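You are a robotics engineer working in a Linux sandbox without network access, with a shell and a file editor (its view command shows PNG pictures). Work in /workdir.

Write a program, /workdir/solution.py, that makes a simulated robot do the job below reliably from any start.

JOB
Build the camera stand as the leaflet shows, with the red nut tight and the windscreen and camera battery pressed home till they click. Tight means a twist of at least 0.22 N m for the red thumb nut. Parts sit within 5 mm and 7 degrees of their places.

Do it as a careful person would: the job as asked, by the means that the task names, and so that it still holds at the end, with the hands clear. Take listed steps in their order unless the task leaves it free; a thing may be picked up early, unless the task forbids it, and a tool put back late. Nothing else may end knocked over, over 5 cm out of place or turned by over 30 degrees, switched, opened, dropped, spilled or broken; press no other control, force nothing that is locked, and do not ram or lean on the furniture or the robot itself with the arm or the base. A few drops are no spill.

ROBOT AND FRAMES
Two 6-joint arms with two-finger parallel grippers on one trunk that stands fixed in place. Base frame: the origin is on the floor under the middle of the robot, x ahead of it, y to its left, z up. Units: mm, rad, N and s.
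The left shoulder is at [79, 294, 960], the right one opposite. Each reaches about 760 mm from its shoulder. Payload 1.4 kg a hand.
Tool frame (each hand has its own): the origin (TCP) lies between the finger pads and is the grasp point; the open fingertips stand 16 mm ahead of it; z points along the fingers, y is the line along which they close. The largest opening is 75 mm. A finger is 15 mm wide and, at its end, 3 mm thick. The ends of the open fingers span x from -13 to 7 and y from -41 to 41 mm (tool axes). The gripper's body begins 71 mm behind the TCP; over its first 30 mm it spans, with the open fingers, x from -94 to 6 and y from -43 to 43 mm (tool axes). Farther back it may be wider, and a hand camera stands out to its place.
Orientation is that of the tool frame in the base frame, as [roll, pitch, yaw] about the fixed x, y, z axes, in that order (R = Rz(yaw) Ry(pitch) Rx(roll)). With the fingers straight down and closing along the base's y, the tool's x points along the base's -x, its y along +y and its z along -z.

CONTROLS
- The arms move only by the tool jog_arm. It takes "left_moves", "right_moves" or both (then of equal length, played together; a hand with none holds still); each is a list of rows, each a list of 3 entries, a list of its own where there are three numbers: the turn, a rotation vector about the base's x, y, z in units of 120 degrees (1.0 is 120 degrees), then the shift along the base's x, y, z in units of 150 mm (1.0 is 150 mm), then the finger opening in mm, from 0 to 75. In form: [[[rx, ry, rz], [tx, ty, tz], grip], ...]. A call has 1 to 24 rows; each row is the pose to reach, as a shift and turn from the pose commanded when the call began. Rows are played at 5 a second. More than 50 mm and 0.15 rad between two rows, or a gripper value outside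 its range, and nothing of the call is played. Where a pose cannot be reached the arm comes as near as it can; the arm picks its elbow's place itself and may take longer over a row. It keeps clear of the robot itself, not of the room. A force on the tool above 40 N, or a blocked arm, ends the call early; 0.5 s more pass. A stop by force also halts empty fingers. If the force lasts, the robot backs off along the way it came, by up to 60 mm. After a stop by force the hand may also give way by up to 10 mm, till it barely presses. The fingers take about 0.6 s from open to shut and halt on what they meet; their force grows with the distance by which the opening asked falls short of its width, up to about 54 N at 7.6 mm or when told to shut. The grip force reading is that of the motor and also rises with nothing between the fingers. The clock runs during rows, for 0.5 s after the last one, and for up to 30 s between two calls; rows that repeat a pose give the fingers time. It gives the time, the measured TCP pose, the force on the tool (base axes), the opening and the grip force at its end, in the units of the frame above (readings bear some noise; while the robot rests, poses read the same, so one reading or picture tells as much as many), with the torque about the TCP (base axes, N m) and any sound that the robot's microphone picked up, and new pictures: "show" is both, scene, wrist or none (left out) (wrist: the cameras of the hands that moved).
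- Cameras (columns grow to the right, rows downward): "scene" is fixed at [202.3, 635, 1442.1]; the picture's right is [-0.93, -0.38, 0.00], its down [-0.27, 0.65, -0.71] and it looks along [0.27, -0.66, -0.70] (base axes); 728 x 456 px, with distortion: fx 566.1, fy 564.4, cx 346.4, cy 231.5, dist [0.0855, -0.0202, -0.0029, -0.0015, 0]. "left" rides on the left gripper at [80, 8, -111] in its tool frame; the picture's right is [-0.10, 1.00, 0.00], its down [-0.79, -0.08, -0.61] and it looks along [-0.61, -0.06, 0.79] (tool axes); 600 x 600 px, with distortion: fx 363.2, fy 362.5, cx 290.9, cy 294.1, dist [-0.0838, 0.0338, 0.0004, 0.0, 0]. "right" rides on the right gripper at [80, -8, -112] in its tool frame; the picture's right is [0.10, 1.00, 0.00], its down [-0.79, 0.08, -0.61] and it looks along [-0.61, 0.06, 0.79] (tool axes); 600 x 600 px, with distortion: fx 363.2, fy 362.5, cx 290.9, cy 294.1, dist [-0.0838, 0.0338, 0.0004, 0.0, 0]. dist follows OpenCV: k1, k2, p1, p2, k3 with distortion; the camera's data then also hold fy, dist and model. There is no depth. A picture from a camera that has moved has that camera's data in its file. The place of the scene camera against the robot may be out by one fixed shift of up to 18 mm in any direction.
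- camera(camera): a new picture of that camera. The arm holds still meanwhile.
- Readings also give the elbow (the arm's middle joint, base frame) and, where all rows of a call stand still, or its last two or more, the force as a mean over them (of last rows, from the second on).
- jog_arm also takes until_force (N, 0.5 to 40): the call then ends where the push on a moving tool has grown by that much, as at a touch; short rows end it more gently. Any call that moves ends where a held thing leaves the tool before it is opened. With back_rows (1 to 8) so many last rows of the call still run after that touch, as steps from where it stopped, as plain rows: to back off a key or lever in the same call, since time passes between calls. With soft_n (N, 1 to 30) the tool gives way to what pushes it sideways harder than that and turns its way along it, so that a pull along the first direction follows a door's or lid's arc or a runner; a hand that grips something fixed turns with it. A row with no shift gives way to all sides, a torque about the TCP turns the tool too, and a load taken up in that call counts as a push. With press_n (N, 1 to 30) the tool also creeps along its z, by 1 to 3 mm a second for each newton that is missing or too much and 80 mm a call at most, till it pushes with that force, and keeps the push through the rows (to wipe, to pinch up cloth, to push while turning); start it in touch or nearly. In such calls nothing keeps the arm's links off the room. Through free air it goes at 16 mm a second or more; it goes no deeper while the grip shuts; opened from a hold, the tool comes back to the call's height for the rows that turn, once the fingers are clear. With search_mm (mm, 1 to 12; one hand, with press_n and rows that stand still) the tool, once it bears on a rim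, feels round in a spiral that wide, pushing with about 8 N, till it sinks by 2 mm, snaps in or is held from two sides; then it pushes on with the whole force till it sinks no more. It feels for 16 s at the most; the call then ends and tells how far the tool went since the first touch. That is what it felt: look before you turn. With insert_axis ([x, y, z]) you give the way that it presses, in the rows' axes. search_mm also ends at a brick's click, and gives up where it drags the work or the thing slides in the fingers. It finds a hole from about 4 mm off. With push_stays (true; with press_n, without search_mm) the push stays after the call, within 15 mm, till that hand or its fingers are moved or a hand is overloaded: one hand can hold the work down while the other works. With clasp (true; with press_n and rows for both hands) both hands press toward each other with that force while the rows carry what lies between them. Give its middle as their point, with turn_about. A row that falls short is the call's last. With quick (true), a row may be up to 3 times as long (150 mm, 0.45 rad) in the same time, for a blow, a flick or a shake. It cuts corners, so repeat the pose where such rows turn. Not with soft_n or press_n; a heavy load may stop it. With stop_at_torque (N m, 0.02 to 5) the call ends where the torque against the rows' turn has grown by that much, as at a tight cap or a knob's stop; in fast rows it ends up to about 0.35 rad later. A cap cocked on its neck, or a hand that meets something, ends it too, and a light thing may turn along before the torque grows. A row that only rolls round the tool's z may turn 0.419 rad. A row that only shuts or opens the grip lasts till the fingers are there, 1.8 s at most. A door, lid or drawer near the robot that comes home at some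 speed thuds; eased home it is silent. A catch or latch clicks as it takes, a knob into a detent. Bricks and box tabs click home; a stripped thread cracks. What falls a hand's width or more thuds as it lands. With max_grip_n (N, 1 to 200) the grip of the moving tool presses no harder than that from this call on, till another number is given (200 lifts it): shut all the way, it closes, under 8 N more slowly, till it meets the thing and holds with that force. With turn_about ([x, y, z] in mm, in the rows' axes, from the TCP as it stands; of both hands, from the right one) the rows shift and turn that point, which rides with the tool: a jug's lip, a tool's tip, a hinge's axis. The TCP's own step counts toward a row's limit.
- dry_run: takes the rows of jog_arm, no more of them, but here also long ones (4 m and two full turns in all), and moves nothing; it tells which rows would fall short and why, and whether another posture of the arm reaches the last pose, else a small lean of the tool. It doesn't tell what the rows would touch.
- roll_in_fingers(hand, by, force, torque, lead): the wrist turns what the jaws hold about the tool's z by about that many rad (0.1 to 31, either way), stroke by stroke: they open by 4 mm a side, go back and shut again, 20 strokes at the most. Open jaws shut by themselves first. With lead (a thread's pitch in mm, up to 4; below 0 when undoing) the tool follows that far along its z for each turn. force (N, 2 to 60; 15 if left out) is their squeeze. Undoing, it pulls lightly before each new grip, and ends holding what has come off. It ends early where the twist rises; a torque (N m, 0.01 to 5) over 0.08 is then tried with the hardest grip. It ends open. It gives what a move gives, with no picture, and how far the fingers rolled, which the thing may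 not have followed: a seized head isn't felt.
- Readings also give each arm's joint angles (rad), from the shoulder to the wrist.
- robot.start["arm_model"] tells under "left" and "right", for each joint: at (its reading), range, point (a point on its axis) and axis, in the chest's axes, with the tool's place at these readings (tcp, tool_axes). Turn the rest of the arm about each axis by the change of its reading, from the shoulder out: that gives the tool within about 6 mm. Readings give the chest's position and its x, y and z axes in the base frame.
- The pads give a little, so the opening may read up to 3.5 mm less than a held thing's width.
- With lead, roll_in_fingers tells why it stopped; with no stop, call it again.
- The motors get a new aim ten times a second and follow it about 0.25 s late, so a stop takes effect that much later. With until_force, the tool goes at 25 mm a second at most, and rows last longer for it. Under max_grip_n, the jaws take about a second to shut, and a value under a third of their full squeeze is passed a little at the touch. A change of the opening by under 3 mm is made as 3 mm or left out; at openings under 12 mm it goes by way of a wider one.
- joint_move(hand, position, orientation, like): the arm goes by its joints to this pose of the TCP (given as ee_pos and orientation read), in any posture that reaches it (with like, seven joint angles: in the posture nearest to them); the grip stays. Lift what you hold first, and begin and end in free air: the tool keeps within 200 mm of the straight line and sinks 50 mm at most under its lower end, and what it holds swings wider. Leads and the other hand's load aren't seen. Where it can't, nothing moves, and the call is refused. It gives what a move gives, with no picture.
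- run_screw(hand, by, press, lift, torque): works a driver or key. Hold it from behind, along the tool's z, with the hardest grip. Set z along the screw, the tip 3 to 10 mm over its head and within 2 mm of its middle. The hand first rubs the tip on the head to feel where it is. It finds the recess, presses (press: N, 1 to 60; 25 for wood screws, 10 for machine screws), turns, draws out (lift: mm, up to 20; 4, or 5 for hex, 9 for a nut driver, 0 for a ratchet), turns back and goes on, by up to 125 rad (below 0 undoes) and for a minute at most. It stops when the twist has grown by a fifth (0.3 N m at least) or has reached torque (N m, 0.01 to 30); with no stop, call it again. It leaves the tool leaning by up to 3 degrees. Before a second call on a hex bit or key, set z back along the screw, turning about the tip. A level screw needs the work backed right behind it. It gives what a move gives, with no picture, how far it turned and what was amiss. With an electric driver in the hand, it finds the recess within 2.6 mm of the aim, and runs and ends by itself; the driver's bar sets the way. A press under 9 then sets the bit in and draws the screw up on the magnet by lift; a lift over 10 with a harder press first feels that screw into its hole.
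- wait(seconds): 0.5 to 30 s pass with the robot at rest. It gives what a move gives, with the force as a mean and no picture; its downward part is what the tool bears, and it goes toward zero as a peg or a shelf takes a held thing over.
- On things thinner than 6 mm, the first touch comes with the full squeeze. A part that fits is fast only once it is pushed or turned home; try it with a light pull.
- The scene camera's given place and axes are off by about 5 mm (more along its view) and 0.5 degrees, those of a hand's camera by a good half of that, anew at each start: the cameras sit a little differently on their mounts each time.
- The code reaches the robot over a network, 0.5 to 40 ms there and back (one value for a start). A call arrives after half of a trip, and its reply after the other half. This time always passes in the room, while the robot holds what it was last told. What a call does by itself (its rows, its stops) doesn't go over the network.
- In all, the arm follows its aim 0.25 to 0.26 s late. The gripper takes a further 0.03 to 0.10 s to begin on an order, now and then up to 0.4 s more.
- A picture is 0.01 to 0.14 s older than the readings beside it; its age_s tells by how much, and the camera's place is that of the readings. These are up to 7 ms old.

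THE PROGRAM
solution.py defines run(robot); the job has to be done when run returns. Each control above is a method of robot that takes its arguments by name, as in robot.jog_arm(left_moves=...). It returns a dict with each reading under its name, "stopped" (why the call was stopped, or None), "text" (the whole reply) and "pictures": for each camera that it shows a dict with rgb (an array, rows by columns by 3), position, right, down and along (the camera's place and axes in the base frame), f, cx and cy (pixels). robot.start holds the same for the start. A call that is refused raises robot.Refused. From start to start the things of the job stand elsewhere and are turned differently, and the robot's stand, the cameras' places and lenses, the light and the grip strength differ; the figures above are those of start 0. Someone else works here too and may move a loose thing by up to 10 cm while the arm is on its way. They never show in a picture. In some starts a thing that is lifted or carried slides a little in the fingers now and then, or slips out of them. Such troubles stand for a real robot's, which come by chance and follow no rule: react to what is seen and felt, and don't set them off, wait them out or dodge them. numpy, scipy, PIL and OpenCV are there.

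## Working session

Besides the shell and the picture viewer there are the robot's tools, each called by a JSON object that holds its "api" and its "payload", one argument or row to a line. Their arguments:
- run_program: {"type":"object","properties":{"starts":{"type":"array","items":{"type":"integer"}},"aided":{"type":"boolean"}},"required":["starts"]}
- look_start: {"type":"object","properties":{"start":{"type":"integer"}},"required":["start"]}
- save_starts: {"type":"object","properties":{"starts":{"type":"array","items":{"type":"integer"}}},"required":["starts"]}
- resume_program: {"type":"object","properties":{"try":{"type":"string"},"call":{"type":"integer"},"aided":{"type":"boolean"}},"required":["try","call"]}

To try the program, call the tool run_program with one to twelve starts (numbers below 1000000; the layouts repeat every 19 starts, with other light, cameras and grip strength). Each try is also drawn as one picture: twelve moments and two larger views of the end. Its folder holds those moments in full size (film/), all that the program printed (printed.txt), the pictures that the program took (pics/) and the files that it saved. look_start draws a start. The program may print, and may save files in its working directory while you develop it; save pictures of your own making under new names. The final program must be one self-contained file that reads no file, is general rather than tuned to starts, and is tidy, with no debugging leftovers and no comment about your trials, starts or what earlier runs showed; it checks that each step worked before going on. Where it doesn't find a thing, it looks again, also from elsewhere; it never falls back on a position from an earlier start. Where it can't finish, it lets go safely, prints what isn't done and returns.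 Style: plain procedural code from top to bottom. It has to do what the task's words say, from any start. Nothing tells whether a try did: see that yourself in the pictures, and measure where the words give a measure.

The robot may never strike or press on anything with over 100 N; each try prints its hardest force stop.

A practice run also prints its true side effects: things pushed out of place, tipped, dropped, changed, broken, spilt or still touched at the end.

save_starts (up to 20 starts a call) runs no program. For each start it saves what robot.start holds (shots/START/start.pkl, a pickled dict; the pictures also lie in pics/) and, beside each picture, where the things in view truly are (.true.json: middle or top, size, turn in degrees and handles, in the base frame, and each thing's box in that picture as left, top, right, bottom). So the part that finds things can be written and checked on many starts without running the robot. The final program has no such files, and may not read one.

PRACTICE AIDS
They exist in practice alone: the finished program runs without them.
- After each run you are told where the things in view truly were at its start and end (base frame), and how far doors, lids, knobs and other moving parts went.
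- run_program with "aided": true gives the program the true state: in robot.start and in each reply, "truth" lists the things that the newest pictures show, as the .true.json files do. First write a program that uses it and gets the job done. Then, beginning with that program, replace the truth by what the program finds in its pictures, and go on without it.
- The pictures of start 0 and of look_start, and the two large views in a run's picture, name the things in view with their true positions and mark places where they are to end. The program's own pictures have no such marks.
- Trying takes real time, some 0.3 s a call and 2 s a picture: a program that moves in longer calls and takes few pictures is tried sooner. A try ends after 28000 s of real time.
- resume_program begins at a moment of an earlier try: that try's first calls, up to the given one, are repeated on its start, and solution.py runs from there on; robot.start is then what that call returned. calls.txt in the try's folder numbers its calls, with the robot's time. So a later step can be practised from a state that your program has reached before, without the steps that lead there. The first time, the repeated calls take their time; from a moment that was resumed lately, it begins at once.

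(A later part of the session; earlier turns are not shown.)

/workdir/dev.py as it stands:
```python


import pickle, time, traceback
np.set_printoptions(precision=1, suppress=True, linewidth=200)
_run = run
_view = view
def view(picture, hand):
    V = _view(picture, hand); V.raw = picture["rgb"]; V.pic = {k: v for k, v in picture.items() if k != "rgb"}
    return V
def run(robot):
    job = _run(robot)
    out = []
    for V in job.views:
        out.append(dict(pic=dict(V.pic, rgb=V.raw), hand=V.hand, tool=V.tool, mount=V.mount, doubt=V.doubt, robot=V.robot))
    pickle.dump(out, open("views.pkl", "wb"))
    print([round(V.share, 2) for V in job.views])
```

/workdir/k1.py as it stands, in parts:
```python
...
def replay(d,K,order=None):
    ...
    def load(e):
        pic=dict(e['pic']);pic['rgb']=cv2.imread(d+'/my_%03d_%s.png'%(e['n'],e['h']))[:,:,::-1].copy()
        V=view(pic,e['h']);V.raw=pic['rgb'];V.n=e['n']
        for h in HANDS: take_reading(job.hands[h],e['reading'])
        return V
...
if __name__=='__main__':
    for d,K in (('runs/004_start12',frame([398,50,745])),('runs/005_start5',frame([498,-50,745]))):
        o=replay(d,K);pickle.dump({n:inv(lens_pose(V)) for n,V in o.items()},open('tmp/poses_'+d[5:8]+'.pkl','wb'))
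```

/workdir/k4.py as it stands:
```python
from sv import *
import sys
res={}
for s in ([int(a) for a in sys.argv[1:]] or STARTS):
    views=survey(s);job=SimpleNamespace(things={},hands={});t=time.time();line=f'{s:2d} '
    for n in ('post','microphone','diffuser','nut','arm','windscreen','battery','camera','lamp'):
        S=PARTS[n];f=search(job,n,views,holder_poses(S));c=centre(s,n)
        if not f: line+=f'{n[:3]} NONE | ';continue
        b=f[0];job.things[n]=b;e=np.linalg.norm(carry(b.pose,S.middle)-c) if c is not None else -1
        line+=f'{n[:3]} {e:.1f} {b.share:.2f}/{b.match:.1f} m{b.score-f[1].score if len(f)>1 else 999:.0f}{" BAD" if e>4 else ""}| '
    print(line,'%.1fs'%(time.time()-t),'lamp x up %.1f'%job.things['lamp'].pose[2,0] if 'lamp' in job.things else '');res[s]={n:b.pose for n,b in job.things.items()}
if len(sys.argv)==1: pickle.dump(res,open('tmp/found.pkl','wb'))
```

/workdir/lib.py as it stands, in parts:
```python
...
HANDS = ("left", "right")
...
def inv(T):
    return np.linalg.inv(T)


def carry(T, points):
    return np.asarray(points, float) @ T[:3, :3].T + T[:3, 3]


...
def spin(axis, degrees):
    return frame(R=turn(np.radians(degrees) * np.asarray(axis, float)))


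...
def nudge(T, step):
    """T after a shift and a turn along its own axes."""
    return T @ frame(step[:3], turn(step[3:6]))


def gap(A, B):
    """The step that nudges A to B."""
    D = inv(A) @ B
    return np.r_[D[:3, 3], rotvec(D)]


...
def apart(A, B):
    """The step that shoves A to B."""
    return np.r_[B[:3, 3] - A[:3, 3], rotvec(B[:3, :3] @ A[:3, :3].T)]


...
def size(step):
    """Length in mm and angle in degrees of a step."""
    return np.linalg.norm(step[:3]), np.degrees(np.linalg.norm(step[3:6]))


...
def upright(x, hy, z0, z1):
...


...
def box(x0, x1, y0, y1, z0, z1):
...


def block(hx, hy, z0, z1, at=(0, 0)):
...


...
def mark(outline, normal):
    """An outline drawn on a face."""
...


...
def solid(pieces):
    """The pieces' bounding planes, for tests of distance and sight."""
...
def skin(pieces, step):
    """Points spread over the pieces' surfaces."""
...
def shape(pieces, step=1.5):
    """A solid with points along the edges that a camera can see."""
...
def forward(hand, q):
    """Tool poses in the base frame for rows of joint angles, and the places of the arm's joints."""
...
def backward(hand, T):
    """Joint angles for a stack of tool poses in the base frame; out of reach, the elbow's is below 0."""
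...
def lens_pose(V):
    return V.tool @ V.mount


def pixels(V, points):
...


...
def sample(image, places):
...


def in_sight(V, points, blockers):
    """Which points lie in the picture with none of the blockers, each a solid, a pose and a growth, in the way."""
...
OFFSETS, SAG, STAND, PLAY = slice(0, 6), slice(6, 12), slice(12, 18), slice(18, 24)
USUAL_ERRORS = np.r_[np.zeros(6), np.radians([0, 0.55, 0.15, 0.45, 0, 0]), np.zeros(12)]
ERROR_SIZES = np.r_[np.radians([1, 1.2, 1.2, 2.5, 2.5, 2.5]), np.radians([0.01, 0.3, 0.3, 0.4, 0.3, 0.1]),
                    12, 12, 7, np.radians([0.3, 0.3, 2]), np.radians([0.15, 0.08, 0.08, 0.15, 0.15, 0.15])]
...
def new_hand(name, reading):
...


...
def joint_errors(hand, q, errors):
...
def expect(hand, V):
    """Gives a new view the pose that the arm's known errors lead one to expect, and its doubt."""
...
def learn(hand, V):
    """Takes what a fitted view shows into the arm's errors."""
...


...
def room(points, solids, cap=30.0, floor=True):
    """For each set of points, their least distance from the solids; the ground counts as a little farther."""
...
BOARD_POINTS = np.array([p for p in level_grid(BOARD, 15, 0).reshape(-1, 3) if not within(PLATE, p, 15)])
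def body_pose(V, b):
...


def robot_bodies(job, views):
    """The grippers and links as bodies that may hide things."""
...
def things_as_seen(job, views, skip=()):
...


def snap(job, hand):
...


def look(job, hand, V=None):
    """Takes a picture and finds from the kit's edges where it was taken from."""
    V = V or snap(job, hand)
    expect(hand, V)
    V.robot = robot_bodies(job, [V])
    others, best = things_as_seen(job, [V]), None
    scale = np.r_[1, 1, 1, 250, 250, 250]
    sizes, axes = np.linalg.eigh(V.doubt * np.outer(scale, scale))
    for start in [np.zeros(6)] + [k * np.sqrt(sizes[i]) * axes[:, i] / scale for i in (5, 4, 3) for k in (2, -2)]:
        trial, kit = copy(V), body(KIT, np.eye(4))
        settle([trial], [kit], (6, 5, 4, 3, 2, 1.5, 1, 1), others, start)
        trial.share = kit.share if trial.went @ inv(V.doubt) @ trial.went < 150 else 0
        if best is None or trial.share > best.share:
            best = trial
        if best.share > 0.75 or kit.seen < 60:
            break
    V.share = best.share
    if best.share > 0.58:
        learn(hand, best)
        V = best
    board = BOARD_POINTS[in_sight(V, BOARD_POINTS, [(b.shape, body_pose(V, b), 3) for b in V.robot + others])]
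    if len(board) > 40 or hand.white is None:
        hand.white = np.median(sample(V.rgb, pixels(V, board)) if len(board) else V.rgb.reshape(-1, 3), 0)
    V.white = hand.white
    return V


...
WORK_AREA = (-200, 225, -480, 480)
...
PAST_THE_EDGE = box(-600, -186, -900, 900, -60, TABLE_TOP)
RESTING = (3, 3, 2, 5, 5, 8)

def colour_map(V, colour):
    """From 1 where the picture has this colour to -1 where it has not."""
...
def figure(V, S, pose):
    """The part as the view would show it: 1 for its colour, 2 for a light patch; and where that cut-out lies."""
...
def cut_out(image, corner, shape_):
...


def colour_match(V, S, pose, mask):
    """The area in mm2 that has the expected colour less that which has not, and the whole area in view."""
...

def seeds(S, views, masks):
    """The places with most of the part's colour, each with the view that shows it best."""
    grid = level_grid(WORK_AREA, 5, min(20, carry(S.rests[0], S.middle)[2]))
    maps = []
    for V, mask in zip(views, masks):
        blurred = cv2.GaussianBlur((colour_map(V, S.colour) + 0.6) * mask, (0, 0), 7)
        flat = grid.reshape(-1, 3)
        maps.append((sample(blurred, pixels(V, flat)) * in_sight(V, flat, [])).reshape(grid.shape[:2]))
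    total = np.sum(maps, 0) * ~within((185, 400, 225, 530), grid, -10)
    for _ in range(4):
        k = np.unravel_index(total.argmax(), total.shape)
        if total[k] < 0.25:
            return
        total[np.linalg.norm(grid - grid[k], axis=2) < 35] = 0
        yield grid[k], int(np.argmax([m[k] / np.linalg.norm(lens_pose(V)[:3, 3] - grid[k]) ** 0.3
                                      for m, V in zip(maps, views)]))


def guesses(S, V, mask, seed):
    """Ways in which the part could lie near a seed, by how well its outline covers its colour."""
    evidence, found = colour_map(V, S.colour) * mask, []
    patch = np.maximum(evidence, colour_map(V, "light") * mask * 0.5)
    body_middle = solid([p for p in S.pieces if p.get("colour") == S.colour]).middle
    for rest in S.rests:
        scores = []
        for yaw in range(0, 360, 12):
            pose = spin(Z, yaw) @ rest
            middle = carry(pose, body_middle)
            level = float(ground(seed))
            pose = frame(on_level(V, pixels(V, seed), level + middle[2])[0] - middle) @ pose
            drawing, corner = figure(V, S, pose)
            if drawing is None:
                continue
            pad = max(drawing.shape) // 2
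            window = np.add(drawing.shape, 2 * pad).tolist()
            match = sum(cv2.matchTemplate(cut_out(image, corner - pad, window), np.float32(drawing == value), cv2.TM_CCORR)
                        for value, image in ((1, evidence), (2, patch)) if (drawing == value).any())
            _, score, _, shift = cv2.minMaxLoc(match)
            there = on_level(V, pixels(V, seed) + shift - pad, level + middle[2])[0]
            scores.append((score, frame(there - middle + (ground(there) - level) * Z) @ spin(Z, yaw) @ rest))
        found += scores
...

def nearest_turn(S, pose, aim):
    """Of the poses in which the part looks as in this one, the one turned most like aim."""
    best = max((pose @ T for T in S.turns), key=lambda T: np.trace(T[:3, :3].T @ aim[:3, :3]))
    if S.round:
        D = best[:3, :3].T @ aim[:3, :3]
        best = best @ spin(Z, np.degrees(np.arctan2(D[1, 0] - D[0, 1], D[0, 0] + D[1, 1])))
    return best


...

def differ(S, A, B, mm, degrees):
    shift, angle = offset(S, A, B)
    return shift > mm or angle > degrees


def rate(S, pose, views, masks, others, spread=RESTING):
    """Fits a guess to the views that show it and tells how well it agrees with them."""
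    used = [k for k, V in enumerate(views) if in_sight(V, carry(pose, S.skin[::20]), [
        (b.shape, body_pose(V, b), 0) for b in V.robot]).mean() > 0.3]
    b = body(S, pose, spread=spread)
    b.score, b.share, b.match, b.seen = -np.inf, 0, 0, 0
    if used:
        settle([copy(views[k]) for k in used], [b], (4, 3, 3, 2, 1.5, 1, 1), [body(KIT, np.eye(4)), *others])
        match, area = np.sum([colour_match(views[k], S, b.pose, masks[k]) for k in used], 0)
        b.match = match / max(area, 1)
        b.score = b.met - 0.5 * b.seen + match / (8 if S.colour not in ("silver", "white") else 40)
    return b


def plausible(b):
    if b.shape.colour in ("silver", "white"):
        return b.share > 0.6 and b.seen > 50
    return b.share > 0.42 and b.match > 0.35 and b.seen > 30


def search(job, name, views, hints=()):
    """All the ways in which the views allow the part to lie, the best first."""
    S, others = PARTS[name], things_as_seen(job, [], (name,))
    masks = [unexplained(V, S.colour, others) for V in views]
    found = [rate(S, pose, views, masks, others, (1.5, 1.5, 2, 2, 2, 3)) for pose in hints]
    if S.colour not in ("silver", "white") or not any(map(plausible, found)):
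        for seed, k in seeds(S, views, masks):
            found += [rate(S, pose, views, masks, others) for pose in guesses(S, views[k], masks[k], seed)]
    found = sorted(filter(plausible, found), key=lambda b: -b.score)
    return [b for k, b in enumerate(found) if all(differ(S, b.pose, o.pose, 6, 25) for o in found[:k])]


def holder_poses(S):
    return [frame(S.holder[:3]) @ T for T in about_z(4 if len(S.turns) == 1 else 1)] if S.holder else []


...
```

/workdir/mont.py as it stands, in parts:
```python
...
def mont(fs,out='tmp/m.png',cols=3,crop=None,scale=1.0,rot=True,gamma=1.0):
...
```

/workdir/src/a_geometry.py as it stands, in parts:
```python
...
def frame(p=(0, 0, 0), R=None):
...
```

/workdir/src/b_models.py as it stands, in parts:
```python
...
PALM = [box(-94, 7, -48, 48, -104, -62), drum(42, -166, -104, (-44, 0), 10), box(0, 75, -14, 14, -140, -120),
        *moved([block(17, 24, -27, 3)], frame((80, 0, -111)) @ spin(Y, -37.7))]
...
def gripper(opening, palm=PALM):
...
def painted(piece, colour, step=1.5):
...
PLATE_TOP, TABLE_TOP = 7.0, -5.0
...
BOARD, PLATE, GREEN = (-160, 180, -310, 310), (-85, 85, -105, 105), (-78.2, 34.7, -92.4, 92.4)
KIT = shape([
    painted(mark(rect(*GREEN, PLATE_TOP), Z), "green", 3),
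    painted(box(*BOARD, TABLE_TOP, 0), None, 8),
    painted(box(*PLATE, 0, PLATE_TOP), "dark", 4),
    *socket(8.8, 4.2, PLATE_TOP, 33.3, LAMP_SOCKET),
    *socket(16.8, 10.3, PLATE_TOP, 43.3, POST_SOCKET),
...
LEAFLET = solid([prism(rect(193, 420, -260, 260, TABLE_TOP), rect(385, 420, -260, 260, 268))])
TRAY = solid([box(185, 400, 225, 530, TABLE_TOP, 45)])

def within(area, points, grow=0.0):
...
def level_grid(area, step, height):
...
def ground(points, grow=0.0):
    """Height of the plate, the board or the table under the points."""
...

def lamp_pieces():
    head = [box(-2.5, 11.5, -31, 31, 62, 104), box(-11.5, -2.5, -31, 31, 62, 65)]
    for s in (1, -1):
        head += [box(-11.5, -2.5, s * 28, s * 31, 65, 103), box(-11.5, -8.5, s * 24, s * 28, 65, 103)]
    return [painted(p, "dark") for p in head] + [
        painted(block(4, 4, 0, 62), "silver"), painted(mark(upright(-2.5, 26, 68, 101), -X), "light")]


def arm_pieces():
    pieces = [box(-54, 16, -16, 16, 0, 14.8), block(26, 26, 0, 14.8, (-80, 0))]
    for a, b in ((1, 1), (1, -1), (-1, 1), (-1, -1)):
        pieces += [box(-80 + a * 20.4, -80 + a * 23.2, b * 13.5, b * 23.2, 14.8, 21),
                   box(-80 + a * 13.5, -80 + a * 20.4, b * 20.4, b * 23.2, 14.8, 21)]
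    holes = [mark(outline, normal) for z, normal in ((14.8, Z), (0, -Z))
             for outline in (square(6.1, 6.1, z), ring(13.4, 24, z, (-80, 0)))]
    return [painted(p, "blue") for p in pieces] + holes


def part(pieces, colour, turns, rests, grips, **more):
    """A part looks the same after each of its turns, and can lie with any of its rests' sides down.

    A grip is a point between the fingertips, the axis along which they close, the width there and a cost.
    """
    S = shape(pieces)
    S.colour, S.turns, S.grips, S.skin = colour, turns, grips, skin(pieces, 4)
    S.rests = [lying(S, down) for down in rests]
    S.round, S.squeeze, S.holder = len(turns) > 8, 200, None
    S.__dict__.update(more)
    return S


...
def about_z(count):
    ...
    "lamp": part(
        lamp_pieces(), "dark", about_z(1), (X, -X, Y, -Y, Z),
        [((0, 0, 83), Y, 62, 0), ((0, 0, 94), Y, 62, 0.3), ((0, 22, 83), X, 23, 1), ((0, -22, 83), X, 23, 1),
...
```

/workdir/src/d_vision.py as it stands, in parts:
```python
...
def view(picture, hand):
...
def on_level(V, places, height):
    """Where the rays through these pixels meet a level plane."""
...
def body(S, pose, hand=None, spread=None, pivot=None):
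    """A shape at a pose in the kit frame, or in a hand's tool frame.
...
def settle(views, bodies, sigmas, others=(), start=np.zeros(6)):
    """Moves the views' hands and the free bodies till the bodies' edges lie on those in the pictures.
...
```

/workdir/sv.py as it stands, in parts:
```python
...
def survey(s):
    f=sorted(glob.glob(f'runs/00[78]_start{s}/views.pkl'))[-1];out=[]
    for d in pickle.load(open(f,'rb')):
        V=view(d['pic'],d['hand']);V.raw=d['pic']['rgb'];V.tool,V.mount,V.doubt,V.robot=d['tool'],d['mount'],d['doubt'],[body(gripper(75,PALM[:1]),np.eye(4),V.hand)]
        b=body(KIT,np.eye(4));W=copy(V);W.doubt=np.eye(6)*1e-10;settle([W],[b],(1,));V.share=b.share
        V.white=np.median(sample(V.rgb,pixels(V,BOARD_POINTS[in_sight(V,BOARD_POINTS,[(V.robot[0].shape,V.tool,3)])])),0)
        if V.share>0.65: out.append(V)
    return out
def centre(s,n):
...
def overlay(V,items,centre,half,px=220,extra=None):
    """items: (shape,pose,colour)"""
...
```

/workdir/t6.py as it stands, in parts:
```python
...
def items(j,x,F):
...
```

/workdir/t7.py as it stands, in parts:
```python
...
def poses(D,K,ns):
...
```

```bash
cd /workdir; python - <<'E'
from k1 import *
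from sv import *
o=replay('runs/005_start5',frame([498,-50,745]))
def wide(V):
    best=None;rng=np.random.default_rng(0)
    for k in range(40):
        W=copy(V);W.doubt=np.diag([8,8,8,.05,.05,.05])**2;b=body(KIT,np.eye(4))
        settle([W],[b],(14,10,7,5,3,2,1.5,1,1),(),rng.normal(size=6)*[3,3,3,.04,.04,.04])
        if best is None or b.met>best[0]: best=b.met,b.share,W.went,b.seen
    print(V.hand,'share',round(best[1],2),best[3],'went',best[2][:3],np.degrees(best[2][3:]))
for n in (35,53): wide(o[n])
ims=[overlay(o[35],[(KIT,np.eye(4),(0,0,255))],(80,-170,30),130,400)]
for s,ks in ((9,(1,2)),(13,(4,5,6))):
    D=pickle.load(open(f'runs/008_start{s}/views.pkl','rb'))
    for k in ks:
        d=D[k];V=view(d['pic'],d['hand']);V.raw=d['pic']['rgb'];V.tool,V.mount,V.robot=d['tool'],d['mount'],[body(gripper(75,PALM[:1]),np.eye(4),V.hand)];wide(V)
        if k in(1,4): ims.append(overlay(V,[(KIT,np.eye(4),(0,0,255))],on_level(V,[[300,220]],0)[0],220,400))
mont(ims,cols=3,rot=False)
E
```

```text
{35: 0.18, 53: 0.55}
right share 0.89 671 went [9.99 0.86 6.24] [0.16 1.38 0.23]
right share 0.71 260 went [-0.2  -3.46 -0.16] [-0.5   0.39 -0.11]
left share 0.89 699 went [-12.67 -16.78   0.86] [ 1.   -0.68  0.01]
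left share 0.88 529 went [ 15.83 -19.37  12.8 ] [-0.8  -0.4   0.07]
right share 0.87 1143 went [ 3.6  -3.16  3.57] [0.31 0.41 0.19]
right share 0.81 335 went [-4.67 -6.51 -3.82] [ 1.13 -0.34  0.44]
right share 0.83 1164 went [-2.23 -3.37 -0.64] [-0.05 -0.34  0.09]
```

View /workdir/tmp/m.png

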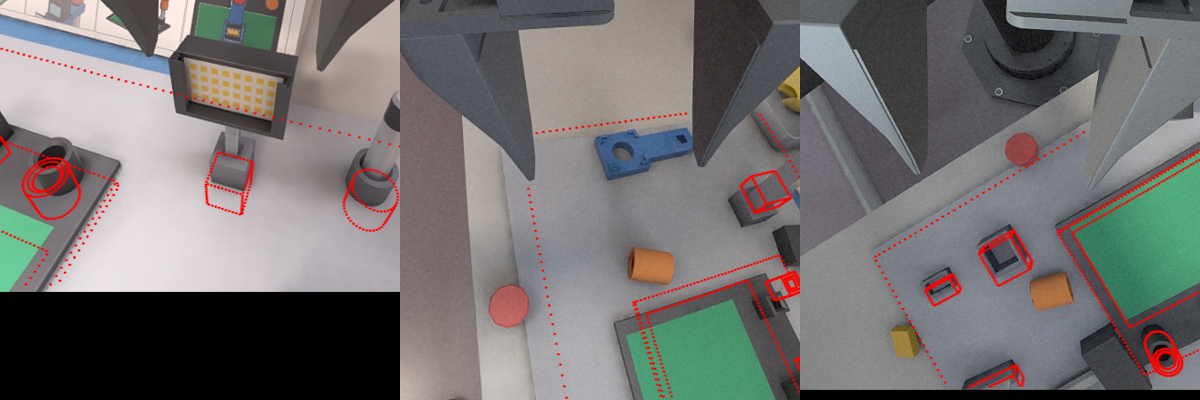

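```bash
cd /workdir; python - <<'E'
from k1 import *
log=pickle.load(open('runs/005_start5/log.pkl','rb'))
for e in log:
    if e['what']=='jog' and e['n'] in (30,32,34,36,38,40,52):
        h=new_hand('right',e['r']);print(e['n'],h.read[:3,3],h.q,np.array(e['r']['right_joint angles'])[[0,1,3,4,5,6]]-h.q,e['r']['right_wrist_force'],e['r']['right_wrist_torque'],[l for l in e['r']['text'].split('\n') if not l.startswith(('left','right','chest','time'))])
E
```

```text
30 [ 517.3 -231.9  919.4] [ 0.15  0.7   1.1   1.07  1.56 -0.01] [ 0.  0. -0. -0.  0. -0.] [-9.7, -1.2, -2.5] [0.01, -0.01, 0.08] []
32 [ 588.4 -229.3  902. ] [ 0.13  0.75  1.15  0.72  1.57 -0.  ] [ 0. -0.  0. -0. -0. -0.] [1.5, 1.3, 2.7] [-0.03, -0.03, 0.0] []
34 [ 600.3 -231.   885.6] [ 0.13  1.1   0.52  1.17  1.57 -0.  ] [ 0.  0. -0.  0.  0.  0.] [-10.2, -1.2, -1.7] [0.03, -0.11, -0.02] []
36 [ 578.3 -220.7  876.6] [ 0.08  0.73  1.29  0.63  1.21 -0.58] [ 0.  0. -0.  0.  0.  0.] [4.9, 0.9, -0.6] [-0.05, -0.01, -0.03] []
38 [ 558.9 -210.1  867.8] [0.23 0.52 1.78 0.09 1.79 0.22] [ 0.  0. -0.  0.  0.  0.] [4.7, 0.8, -1.2] [-0.02, 0.05, 0.05] []
40 [ 545.8 -249.7  852.1] [ 0.04  0.6   1.63  0.38  1.25 -0.5 ] [ 0.  0. -0.  0.  0. -0.] [-7.4, 0.6, 0.0] [-0.02, -0.08, -0.06] []
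52 [ 449.9 -329.5  798.5] [-0.02  0.52  1.93  0.43  1.91  0.89] [-0.  0. -0.  0.  0. -0.] [4.2, -0.1, -1.3] [0.03, 0.05, 0.04] []
```

```bash
cd /workdir; python - <<'E'
s=open('src/g_looking.py').read()
a=s.index("def look(job");b=s.index("    board = BOARD_POINTS")
s=s[:a]+'''def fit_kit(V, others, sigmas, start=np.zeros(6)):
    trial, kit = copy(V), body(KIT, np.eye(4))
    settle([trial], [kit], sigmas, others, start)
    trial.share, trial.seen, trial.met = kit.share, kit.seen, kit.met
    return trial


def look(job, hand, V=None):
    """Takes a picture and finds from the kit's edges where it was taken from."""
    V = V or snap(job, hand)
    expect(hand, V)
    V.robot, others = robot_bodies(job, [V]), things_as_seen(job, [V])
    best = fit_kit(V, others, (6, 5, 4, 3, 2, 1.5, 1, 1))
    if best.share < 0.72 and best.seen > 80:
        unsure, wide, chance = copy(hand), copy(V), np.random.default_rng(0)
        unsure.doubt = hand.doubt + np.diag(np.r_[np.zeros(18), np.full(6, 0.012 ** 2)])
        expect(unsure, wide)
        for _ in range(14):
            trial = fit_kit(wide, others, (14, 10, 7, 5, 3, 2, 1.5, 1, 1), chance.multivariate_normal(np.zeros(6), wide.doubt))
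            if trial.share > best.share + 0.1 and trial.seen > 0.7 * best.seen:
                best, hand.doubt = trial, unsure.doubt if trial.share > 0.55 else hand.doubt
            if best.share > 0.72:
                break
    V.share = best.share
    if best.share > 0.55:
        learn(hand, best)
        V = best
'''+s[b:]
open('src/g_looking.py','w').write(s)
E
cat src/*.py > lib.py; cat > k2.py <<'E'
from k1 import *
from scipy.optimize import least_squares
import lib
for d,K in (('runs/004_start12',frame([398,50,745])),('runs/005_start5',frame([498,-50,745]))):
    out=replay(d,K);pickle.dump({n:inv(lens_pose(V)) for n,V in out.items()},open('tmp/poses_'+d[5:8]+'.pkl','wb'))
    log={e['n']:e for e in pickle.load(open(d+'/log.pkl','rb'))}
    for h in HANDS:
        rows=[]
        for n,V in out.items():
            if V.hand!=h or V.share<.6 or V.seen<250: continue
            W=copy(V);W.doubt=np.diag([5,5,5,.02,.02,.02])**2;W=fit_kit(W,[],(2,1.5,1,1))
            W.q=backward(h,V.given@inv(inv(new_hand(h,log[min(k for k in out if out[k].hand==h)]['reading']).read)@out[min(k for k in out if out[k].hand==h)].given))[0]
            W.L=np.linalg.cholesky(inv(W.left+np.diag([.4,.4,.4,.001,.001,.001])**2)).T;rows.append(W)
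        if len(rows)<10: continue
        hand=new_hand(h,log[rows[0].n]['reading']);hand.q_seen=np.full(6,99.);qm=np.mean([V.q for V in rows],0)
        for use in ((0,0,0),(1,0,0),(1,1,0),(1,0,1)):
            def res(x,prior=True):
                e=np.r_[x[:18],np.zeros(6)];r=[]
                for V in rows:
                    T=inv(nudge(K,e[STAND]))@forward(h,V.q+joint_errors(hand,V.q,e)[0]+use[0]*x[18:24]*(V.q-qm)+use[1]*x[24:30]*(V.q-qm)**2)[0][0]
                    T=nudge(T,use[2]*x[24:30]*[100,100,100,.5,.5,.5])
                    g=gap(V.tool,T);r.append(V.L@g if prior else np.r_[g[:3],np.degrees(g[3:])])
                return np.r_[np.ravel(r),(x[:18]-USUAL_ERRORS[:18])/ERROR_SIZES[:18],x[18:]/0.02] if prior else np.array(r)
            s=least_squares(res,np.zeros(30),x_scale=np.r_[ERROR_SIZES[:18],[.003]*12]);x=s.x
            print(d[5:8],h,len(rows),use,'chi %.0f'%(2*s.cost),res(x,False).std(0),'gain%',100*x[18:24],100*x[24:],'sag',np.degrees(x[7:11]))
E
python k2.py
```

```text
{43: 0.0}
004 left 17 (0, 0, 0) chi 135 [0.74 0.88 0.51 0.15 0.18 0.13] gain% [0. 0. 0. 0. 0. 0.] [0. 0. 0. 0. 0. 0.] sag [ 0.47 -0.17  0.55 -0.07]
004 left 17 (1, 0, 0) chi 121 [0.66 0.88 0.47 0.14 0.17 0.11] gain% [ 0.15  0.02 -0.03 -0.44  0.5  -0.21] [0. 0. 0. 0. 0. 0.] sag [ 0.65 -0.05  0.14 -0.09]
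004 left 17 (1, 1, 0) chi 109 [0.62 0.85 0.42 0.15 0.16 0.11] gain% [ 0.1   0.1   0.08 -0.56  0.55 -0.14] [ 0.41 -1.06  0.03 -0.22  0.21  0.32] sag [ 0.61 -0.06  0.21 -0.09]
004 left 17 (1, 0, 1) chi 115 [0.67 0.86 0.46 0.14 0.17 0.12] gain% [ 0.15  0.04  0.03 -0.32 -0.51 -0.17] [-0.62  0.13  1.05  0.22 -0.48 -0.02] sag [ 0.64  0.    0.35 -0.02]
004 right 20 (0, 0, 0) chi 272 [0.69 0.87 0.5  0.14 0.28 0.18] gain% [0. 0. 0. 0. 0. 0.] [0. 0. 0. 0. 0. 0.] sag [ 0.4  -0.27  0.85 -0.11]
004 right 20 (1, 0, 0) chi 210 [0.61 0.8  0.49 0.14 0.25 0.15] gain% [-0.19  0.63  0.26 -0.47  0.76 -0.52] [0. 0. 0. 0. 0. 0.] sag [0.27 0.05 0.37 0.06]
004 right 20 (1, 1, 0) chi 195 [0.57 0.82 0.52 0.14 0.25 0.14] gain% [-0.14  0.5   0.24 -0.42  0.81 -0.52] [ 0.   -0.84  0.43 -0.24 -1.05 -0.43] sag [0.37 0.23 0.26 0.05]
004 right 20 (1, 0, 1) chi 202 [0.6  0.8  0.5  0.13 0.25 0.15] gain% [-0.16  0.56  0.27 -0.41  0.67 -0.47] [-0.15 -0.04 -1.25  0.54 -0.25 -0.33] sag [ 0.32 -0.01  0.29  0.  ]
{53: 0.64}
005 right 21 (0, 0, 0) chi 982 [1.81 1.05 1.2  0.23 0.51 0.13] gain% [0. 0. 0. 0. 0. 0.] [0. 0. 0. 0. 0. 0.] sag [ 2.19 -1.68  1.24 -0.15]
005 right 21 (1, 0, 0) chi 705 [1.48 1.05 1.03 0.27 0.47 0.12] gain% [-0.41  5.18  1.76  0.97  0.19 -0.01] [0. 0. 0. 0. 0. 0.] sag [ 0.05 -0.14  1.57 -0.06]
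005 right 21 (1, 1, 0) chi 438 [1.32 0.94 0.81 0.25 0.44 0.1 ] gain% [-0.21  1.97  0.26  0.31  0.19  0.04] [-0.88  1.96  1.24  0.09  1.73 -0.24] sag [0.41 0.46 0.53 0.07]
005 right 21 (1, 0, 1) chi 642 [1.31 1.01 0.99 0.23 0.45 0.12] gain% [-0.41  5.25  2.02  1.11  0.7  -0.12] [-0.35  1.47 -1.48  0.03  0.55 -0.99] sag [ 0.25 -0.19  1.41 -0.06]
```

```bash
cd /workdir; python - <<'E'
s=open('src/h_finding.py').read()
a=s.index("def seeds(");b=s.index("def nearest_turn")
s=s[:a]+'''def seeds(S, views, masks):
    """The places with most of the part's colour, each with the view that shows it best."""
    grid = level_grid(WORK_AREA, 5, carry(S.rests[0], S.core)[2])
    flat = grid.reshape(-1, 3)
    maps = [(sample(cv2.GaussianBlur((colour_map(V, S.colour) + 0.7) * mask, (0, 0), 9), pixels(V, flat))
             * in_sight(V, flat, [])).reshape(grid.shape[:2]) for V, mask in zip(views, masks)]
    total = np.sum(maps, 0) * ~within(TRAY_AREA, grid, -10) * np.where(grid[..., 0] > BOARD[1], 0.6, 1)
    for _ in range(5):
        k = np.unravel_index(total.argmax(), total.shape)
        if total[k] < 0.25:
            return
        total[np.linalg.norm(grid - grid[k], axis=2) < 45] = 0
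        yield grid[k], int(np.argmax([m[k] / np.linalg.norm(lens_pose(V)[:3, 3] - grid[k]) ** 0.3
                                      for m, V in zip(maps, views)]))


def guesses(S, V, mask, seed):
    """Ways in which the part could lie near a seed, by how well its outline covers its colour."""
    evidence, level, spot, found = colour_map(V, S.colour) * mask, float(ground(seed)), pixels(V, seed), []
    patch = np.maximum(evidence, colour_map(V, "light") * mask * 0.5)
    for rest in S.rests:
        for yaw in range(0, 360, 10):
            pose = spin(Z, yaw) @ rest
            core = carry(pose, S.core)
            drawing, corner = figure(V, S, frame(on_level(V, spot, level + core[2])[0] - core) @ pose)
            if drawing is None:
                continue
            pad = max(drawing.shape) * 2 // 3
            window = np.add(drawing.shape, 2 * pad).tolist()
            match = sum(cv2.matchTemplate(cut_out(image, corner - pad, window), np.float32(drawing == value), cv2.TM_CCORR)
                        for value, image in ((1, evidence), (2, patch)) if (drawing == value).any())
            _, score, _, shift = cv2.minMaxLoc(match)
            there = on_level(V, spot + shift - pad, level + core[2])[0]
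            found.append((score, frame(there - core + (ground(there) - level) * Z) @ pose))
    kept, top = [], max([score for score, _ in found], default=0)
    for score, pose in sorted(found, key=lambda f: -f[0]):
        if score > 0.6 * top and len(kept) < 5 and not any(alike(S, pose, T) for T in kept):
            kept.append(pose)
    return kept


def alike(S, A, B):
    """Whether the part's coloured body has about the same outline in two poses."""
    return (np.linalg.norm(carry(A, S.core) - carry(B, S.core)) < 15
            and any(size(apart(nearest_turn(S, A @ T, B), B))[1] < 15 for T in S.twins))


'''+s[b:]
a=s.index("def rate(");b=s.index("def plausible")
s=s[:a]+'''def rate(S, pose, views, masks, others, spread=RESTING):
    """Fits a guess to the views that show it and tells how well it agrees with them."""
    used = [k for k, V in enumerate(views) if in_sight(V, carry(pose, S.skin[::20]), [
        (b.shape, body_pose(V, b), 0) for b in V.robot]).mean() > 0.3]
    b = body(S, pose, spread=spread)
    b.score, b.share, b.match, b.seen = -np.inf, 0, 0, 0
    if used:
        settle([copy(views[k]) for k in used], [b], (4, 3, 3, 2, 1.5, 1, 1), [body(KIT, np.eye(4)), *others])
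        match, area = np.sum([colour_match(views[k], S, b.pose, masks[k]) for k in used], 0)
        usual = max(np.abs(T[2, :3] - b.pose[2, :3]).max() < 0.5 for T in [S.rests[0] @ T for T in S.turns] + [np.eye(4)])
        b.match = match / max(area, 1)
        b.score = b.met - 0.55 * b.seen + match / (40 if S.colour in PLAIN else 12) + 15 * usual
    return b


'''+s[b:]
s=s.replace('''    if b.shape.colour in ("silver", "white"):
        return b.share > 0.6 and b.seen > 50
    return b.share > 0.42 and b.match > 0.35 and b.seen > 30''','''    if b.shape.colour in PLAIN:
        return b.share > 0.6 and b.seen > 50
    return b.share > 0.52 and b.match > 0.25 and b.seen > 30''')
a=s.index("    if S.colour not in (\"silver\"");b=s.index("    found = sorted(filter")
s=s[:a]+'''    for seed, k in seeds(S, views, masks):
        if any(plausible(b) and b.share > 0.72 for b in found):
            break
        first = sorted((rate(S, pose, views, masks, others) for pose in guesses(S, views[k], masks[k], seed)),
                       key=lambda b: -b.score)
        found += first
        for b in first[:2]:
            found += [rate(S, pose, views, masks, others) for pose in twins(S, b.pose)]
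'''+s[b:]
s=s.replace('''def differ(''','''def twins(S, pose):
    """The other poses in which the part's coloured body fills the same room."""
    found = [pose]
    for T in S.twins:
        if all(differ(S, pose @ T, other, 6, 25) for other in found) and carry(pose @ T, S.corners)[:, 2].min() > -15:
            found.append(pose @ T)
    return found[1:]


def differ(''')
s=s.replace('RESTING = (','PLAIN = ("silver", "white")\nRESTING = (')
open('src/h_finding.py','w').write(s)
s=open('src/b_models.py').read()
s=s.replace('''    S.round, S.squeeze''','''    core = solid([p for p in pieces if p.get("colour") == colour])
    S.core, sides = core.middle, np.ptp(core.corners, axis=0)
    S.twins = [frame(S.core, R) @ frame(-S.core) for R in Rotation.create_group("O").as_matrix()
               if np.abs(np.abs(R @ sides) / sides - 1).max() < 0.15]
    S.round, S.squeeze''')
s=s.replace("TRAY = solid([box(185, 400, 225, 530, TABLE_TOP, 45)])","TRAY_AREA = (185, 400, 225, 530)\nTRAY = solid([box(*TRAY_AREA, TABLE_TOP, 45)])")
a=s.index("def lamp_pieces");b=s.index("def arm_pieces")
s=s[:a]+'''def lamp_pieces():
    head = [box(-2.2, 11.8, -30.7, 30.7, 63, 103.3), box(-11.8, -2.2, -30.7, 30.7, 63, 65)]
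    for s in (1, -1):
        head += [box(-11.8, -2.2, s * 28, s * 30.7, 65, 104), box(-11.8, -8.8, s * 23.7, s * 28, 65, 104)]
    return [painted(p, "dark") for p in head] + [
        painted(block(4, 4, 0, 63), "silver"), painted(mark(upright(-2.2, 26, 68, 101), -X), "light")]


'''+s[b:]
s=s.replace('''lamp_pieces(), "dark", about_z(1), (X, -X,''','''lamp_pieces(), "dark", about_z(1), (-X, X,''')
open('src/b_models.py','w').write(s)
s=open('sv.py').read()
s=s.replace("V.share=b.share\n","V.share=b.share\n        if V.share<.65:\n            V.doubt=np.diag([8,8,8,.03,.03,.03])**2;rng=np.random.default_rng(0);V=max((fit_kit(V,[],(14,10,7,5,3,2,1.5,1,1),rng.normal(size=6)*[6,6,6,.02,.02,.02]) for k in range(20)),key=lambda V:V.met);V.doubt=V.left\n")
open('sv.py','w').write(s)
E
sed -i "s/'camera','lamp'):/'lamp','camera'):/" k4.py; cat src/*.py > lib.py; python k4.py
```

```text
 0 pos 0.2 0.91/-0.1 m999| mic -1.0 0.94/0.8 m999| dif 1.0 0.97/0.7 m999| nut 1.6 0.89/0.9 m999| arm 1.3 0.83/0.7 m42| win 1.5 0.88/0.8 m49| bat 2.1 1.00/0.9 m57| lam 1.5 0.89/1.0 m683| cam 1.2 0.81/0.7 m3|  6.0s lamp x up 1.0
 1 pos 0.3 0.82/0.0 m999| mic 1.0 0.96/0.9 m999| dif 0.6 0.92/0.6 m999| nut 0.7 0.96/0.9 m179| arm 1.7 0.87/0.6 m193| win 1.2 0.94/0.7 m29| bat 2.6 0.97/0.9 m999| lam 1.8 0.84/0.9 m202| cam 1.4 0.80/0.9 m46|  5.9s lamp x up 1.0
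 2 pos 0.4 0.86/-0.1 m999| mic -1.0 0.96/0.9 m999| dif 0.7 0.91/-0.3 m999| nut 0.8 0.96/0.9 m121| arm 1.1 0.88/0.6 m198| win 2.8 0.99/0.8 m15| bat 2.1 0.97/0.9 m999| lam 1.7 0.82/0.9 m999| cam 3.4 0.83/0.8 m94|  5.4s lamp x up 1.0
 3 pos 0.6 0.87/-0.3 m999| mic 1.7 0.92/0.6 m999| dif 0.6 0.92/0.3 m999| nut NONE | arm 1.2 0.90/0.7 m164| win 1.3 0.88/0.9 m2| bat 1.4 0.99/0.9 m999| lam NONE | cam 0.9 0.86/0.8 m268|  8.5s 
 4 pos 0.4 0.93/-0.2 m999| mic 1.5 0.93/0.9 m999| dif 0.8 0.89/0.2 m999| nut 2.7 0.96/0.9 m105| arm 0.9 0.89/0.7 m200| win 1.3 0.99/0.8 m1| bat 1.1 0.94/0.8 m999| lam 1.3 0.90/0.9 m181| cam 2.4 0.90/0.5 m174|  4.6s lamp x up 1.0
 5 pos 0.6 0.86/-0.2 m999| mic 1.1 0.94/0.8 m999| dif 1.4 0.93/0.4 m999| nut 1.7 0.95/0.9 m999| arm 1.4 0.84/0.7 m86| win 1.2 0.93/0.4 m28| bat 0.9 0.97/0.9 m999| lam 1.0 0.73/0.7 m564| cam 1.0 0.86/0.7 m169|  4.1s lamp x up 0.0
 6 pos 0.5 0.87/0.0 m999| mic 1.3 0.91/0.5 m999| dif 0.1 0.91/0.4 m999| nut 1.4 0.95/1.0 m134| arm 7.3 0.87/0.8 m108 BAD| win 1.3 0.94/0.8 m1| bat 3.1 0.89/1.0 m999| lam 1.3 0.87/0.9 m552| cam 1.6 0.86/0.3 m206|  5.1s lamp x up 1.0
 7 pos 0.6 0.87/-0.1 m999| mic 1.7 0.91/0.8 m999| dif 0.3 0.86/0.6 m999| nut 1.8 0.93/0.9 m103| arm 0.8 0.89/0.7 m155| win 0.7 0.98/0.8 m19| bat 0.8 0.94/0.8 m999| lam 1.8 0.92/0.9 m201| cam NONE |  8.3s lamp x up 1.0
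 8 pos 0.6 0.89/-0.0 m999| mic 1.9 0.94/0.8 m999| dif 0.4 0.81/0.0 m999| nut 2.3 0.90/0.9 m141| arm 1.1 0.87/0.7 m77| win 2.1 0.99/0.8 m3| bat 2.3 0.97/0.8 m999| lam NONE | cam 1.6 0.87/0.8 m250|  8.9s 
 9 pos 0.7 0.83/-0.1 m999| mic 1.8 0.90/0.6 m999| dif 1.3 0.84/0.9 m999| nut 0.8 0.98/0.9 m45| arm 0.3 0.84/0.6 m84| win 0.5 0.89/0.7 m12| bat 1.0 0.96/0.9 m999| lam NONE | cam NONE |  12.5s 
11 pos 0.6 0.79/-0.5 m999| mic 1.2 0.92/0.5 m999| dif 0.7 0.80/0.6 m999| nut 2.2 0.91/0.9 m999| arm 1.9 0.89/0.7 m183| win 1.2 0.87/0.8 m8| bat 0.6 0.95/0.8 m999| lam 1.4 0.88/0.9 m284| cam 1.0 0.88/0.7 m14|  4.4s lamp x up 1.0
12 pos 0.6 0.92/0.2 m999| mic 1.1 0.96/0.5 m999| dif 0.8 0.99/1.0 m999| nut 1.0 0.91/0.9 m107| arm 1.3 0.88/0.7 m103| win 1.8 0.88/0.8 m36| bat 2.2 1.00/1.0 m999| lam 1.0 0.90/0.7 m200| cam 3.1 0.94/1.0 m132|  5.0s lamp x up -0.0
13 pos 0.5 0.87/-0.2 m999| mic 1.0 0.94/0.3 m999| dif 0.5 0.92/0.6 m999| nut 3.2 0.87/1.0 m72| arm 0.8 0.83/0.7 m89| win 0.8 0.93/0.8 m46| bat 1.1 0.97/0.9 m999| lam 0.7 0.86/0.9 m301| cam 1.3 0.85/0.5 m167|  6.3s lamp x up 1.0
15 pos 0.4 0.89/-0.1 m999| mic 2.2 0.94/0.9 m999| dif 0.8 0.87/-0.0 m999| nut 1.6 0.85/0.9 m228| arm 0.6 0.89/0.7 m147| win 1.5 0.92/0.8 m14| bat 1.4 1.00/0.9 m999| lam 2.1 0.81/0.9 m211| cam 1.4 0.83/0.8 m41|  3.6s lamp x up 1.0
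```

```bash
cd /workdir; ls; wc -l src/*.py dev.py
```

```text
ba.py
data.py
dev.py
e1.py
e2.py
e3.py
explib.py
k1.py
k2.py
k3.py
k4.py
kin.py
lay.py
lib.py
models0.py
mont.py
pics
runs
shots
solution.py
src
start0
sv.py
t1.py
t2.py
t3.py
t4.py
t5.py
t6.py
t7.py
tmp
vis.py
  210 src/a_geometry.py
  189 src/b_models.py
   57 src/c_arm.py
  152 src/d_vision.py
  106 src/e_hands.py
  193 src/f_motion.py
  143 src/g_looking.py
  204 src/h_finding.py
   22 src/z_run.py
   16 dev.py
 1292 total
```

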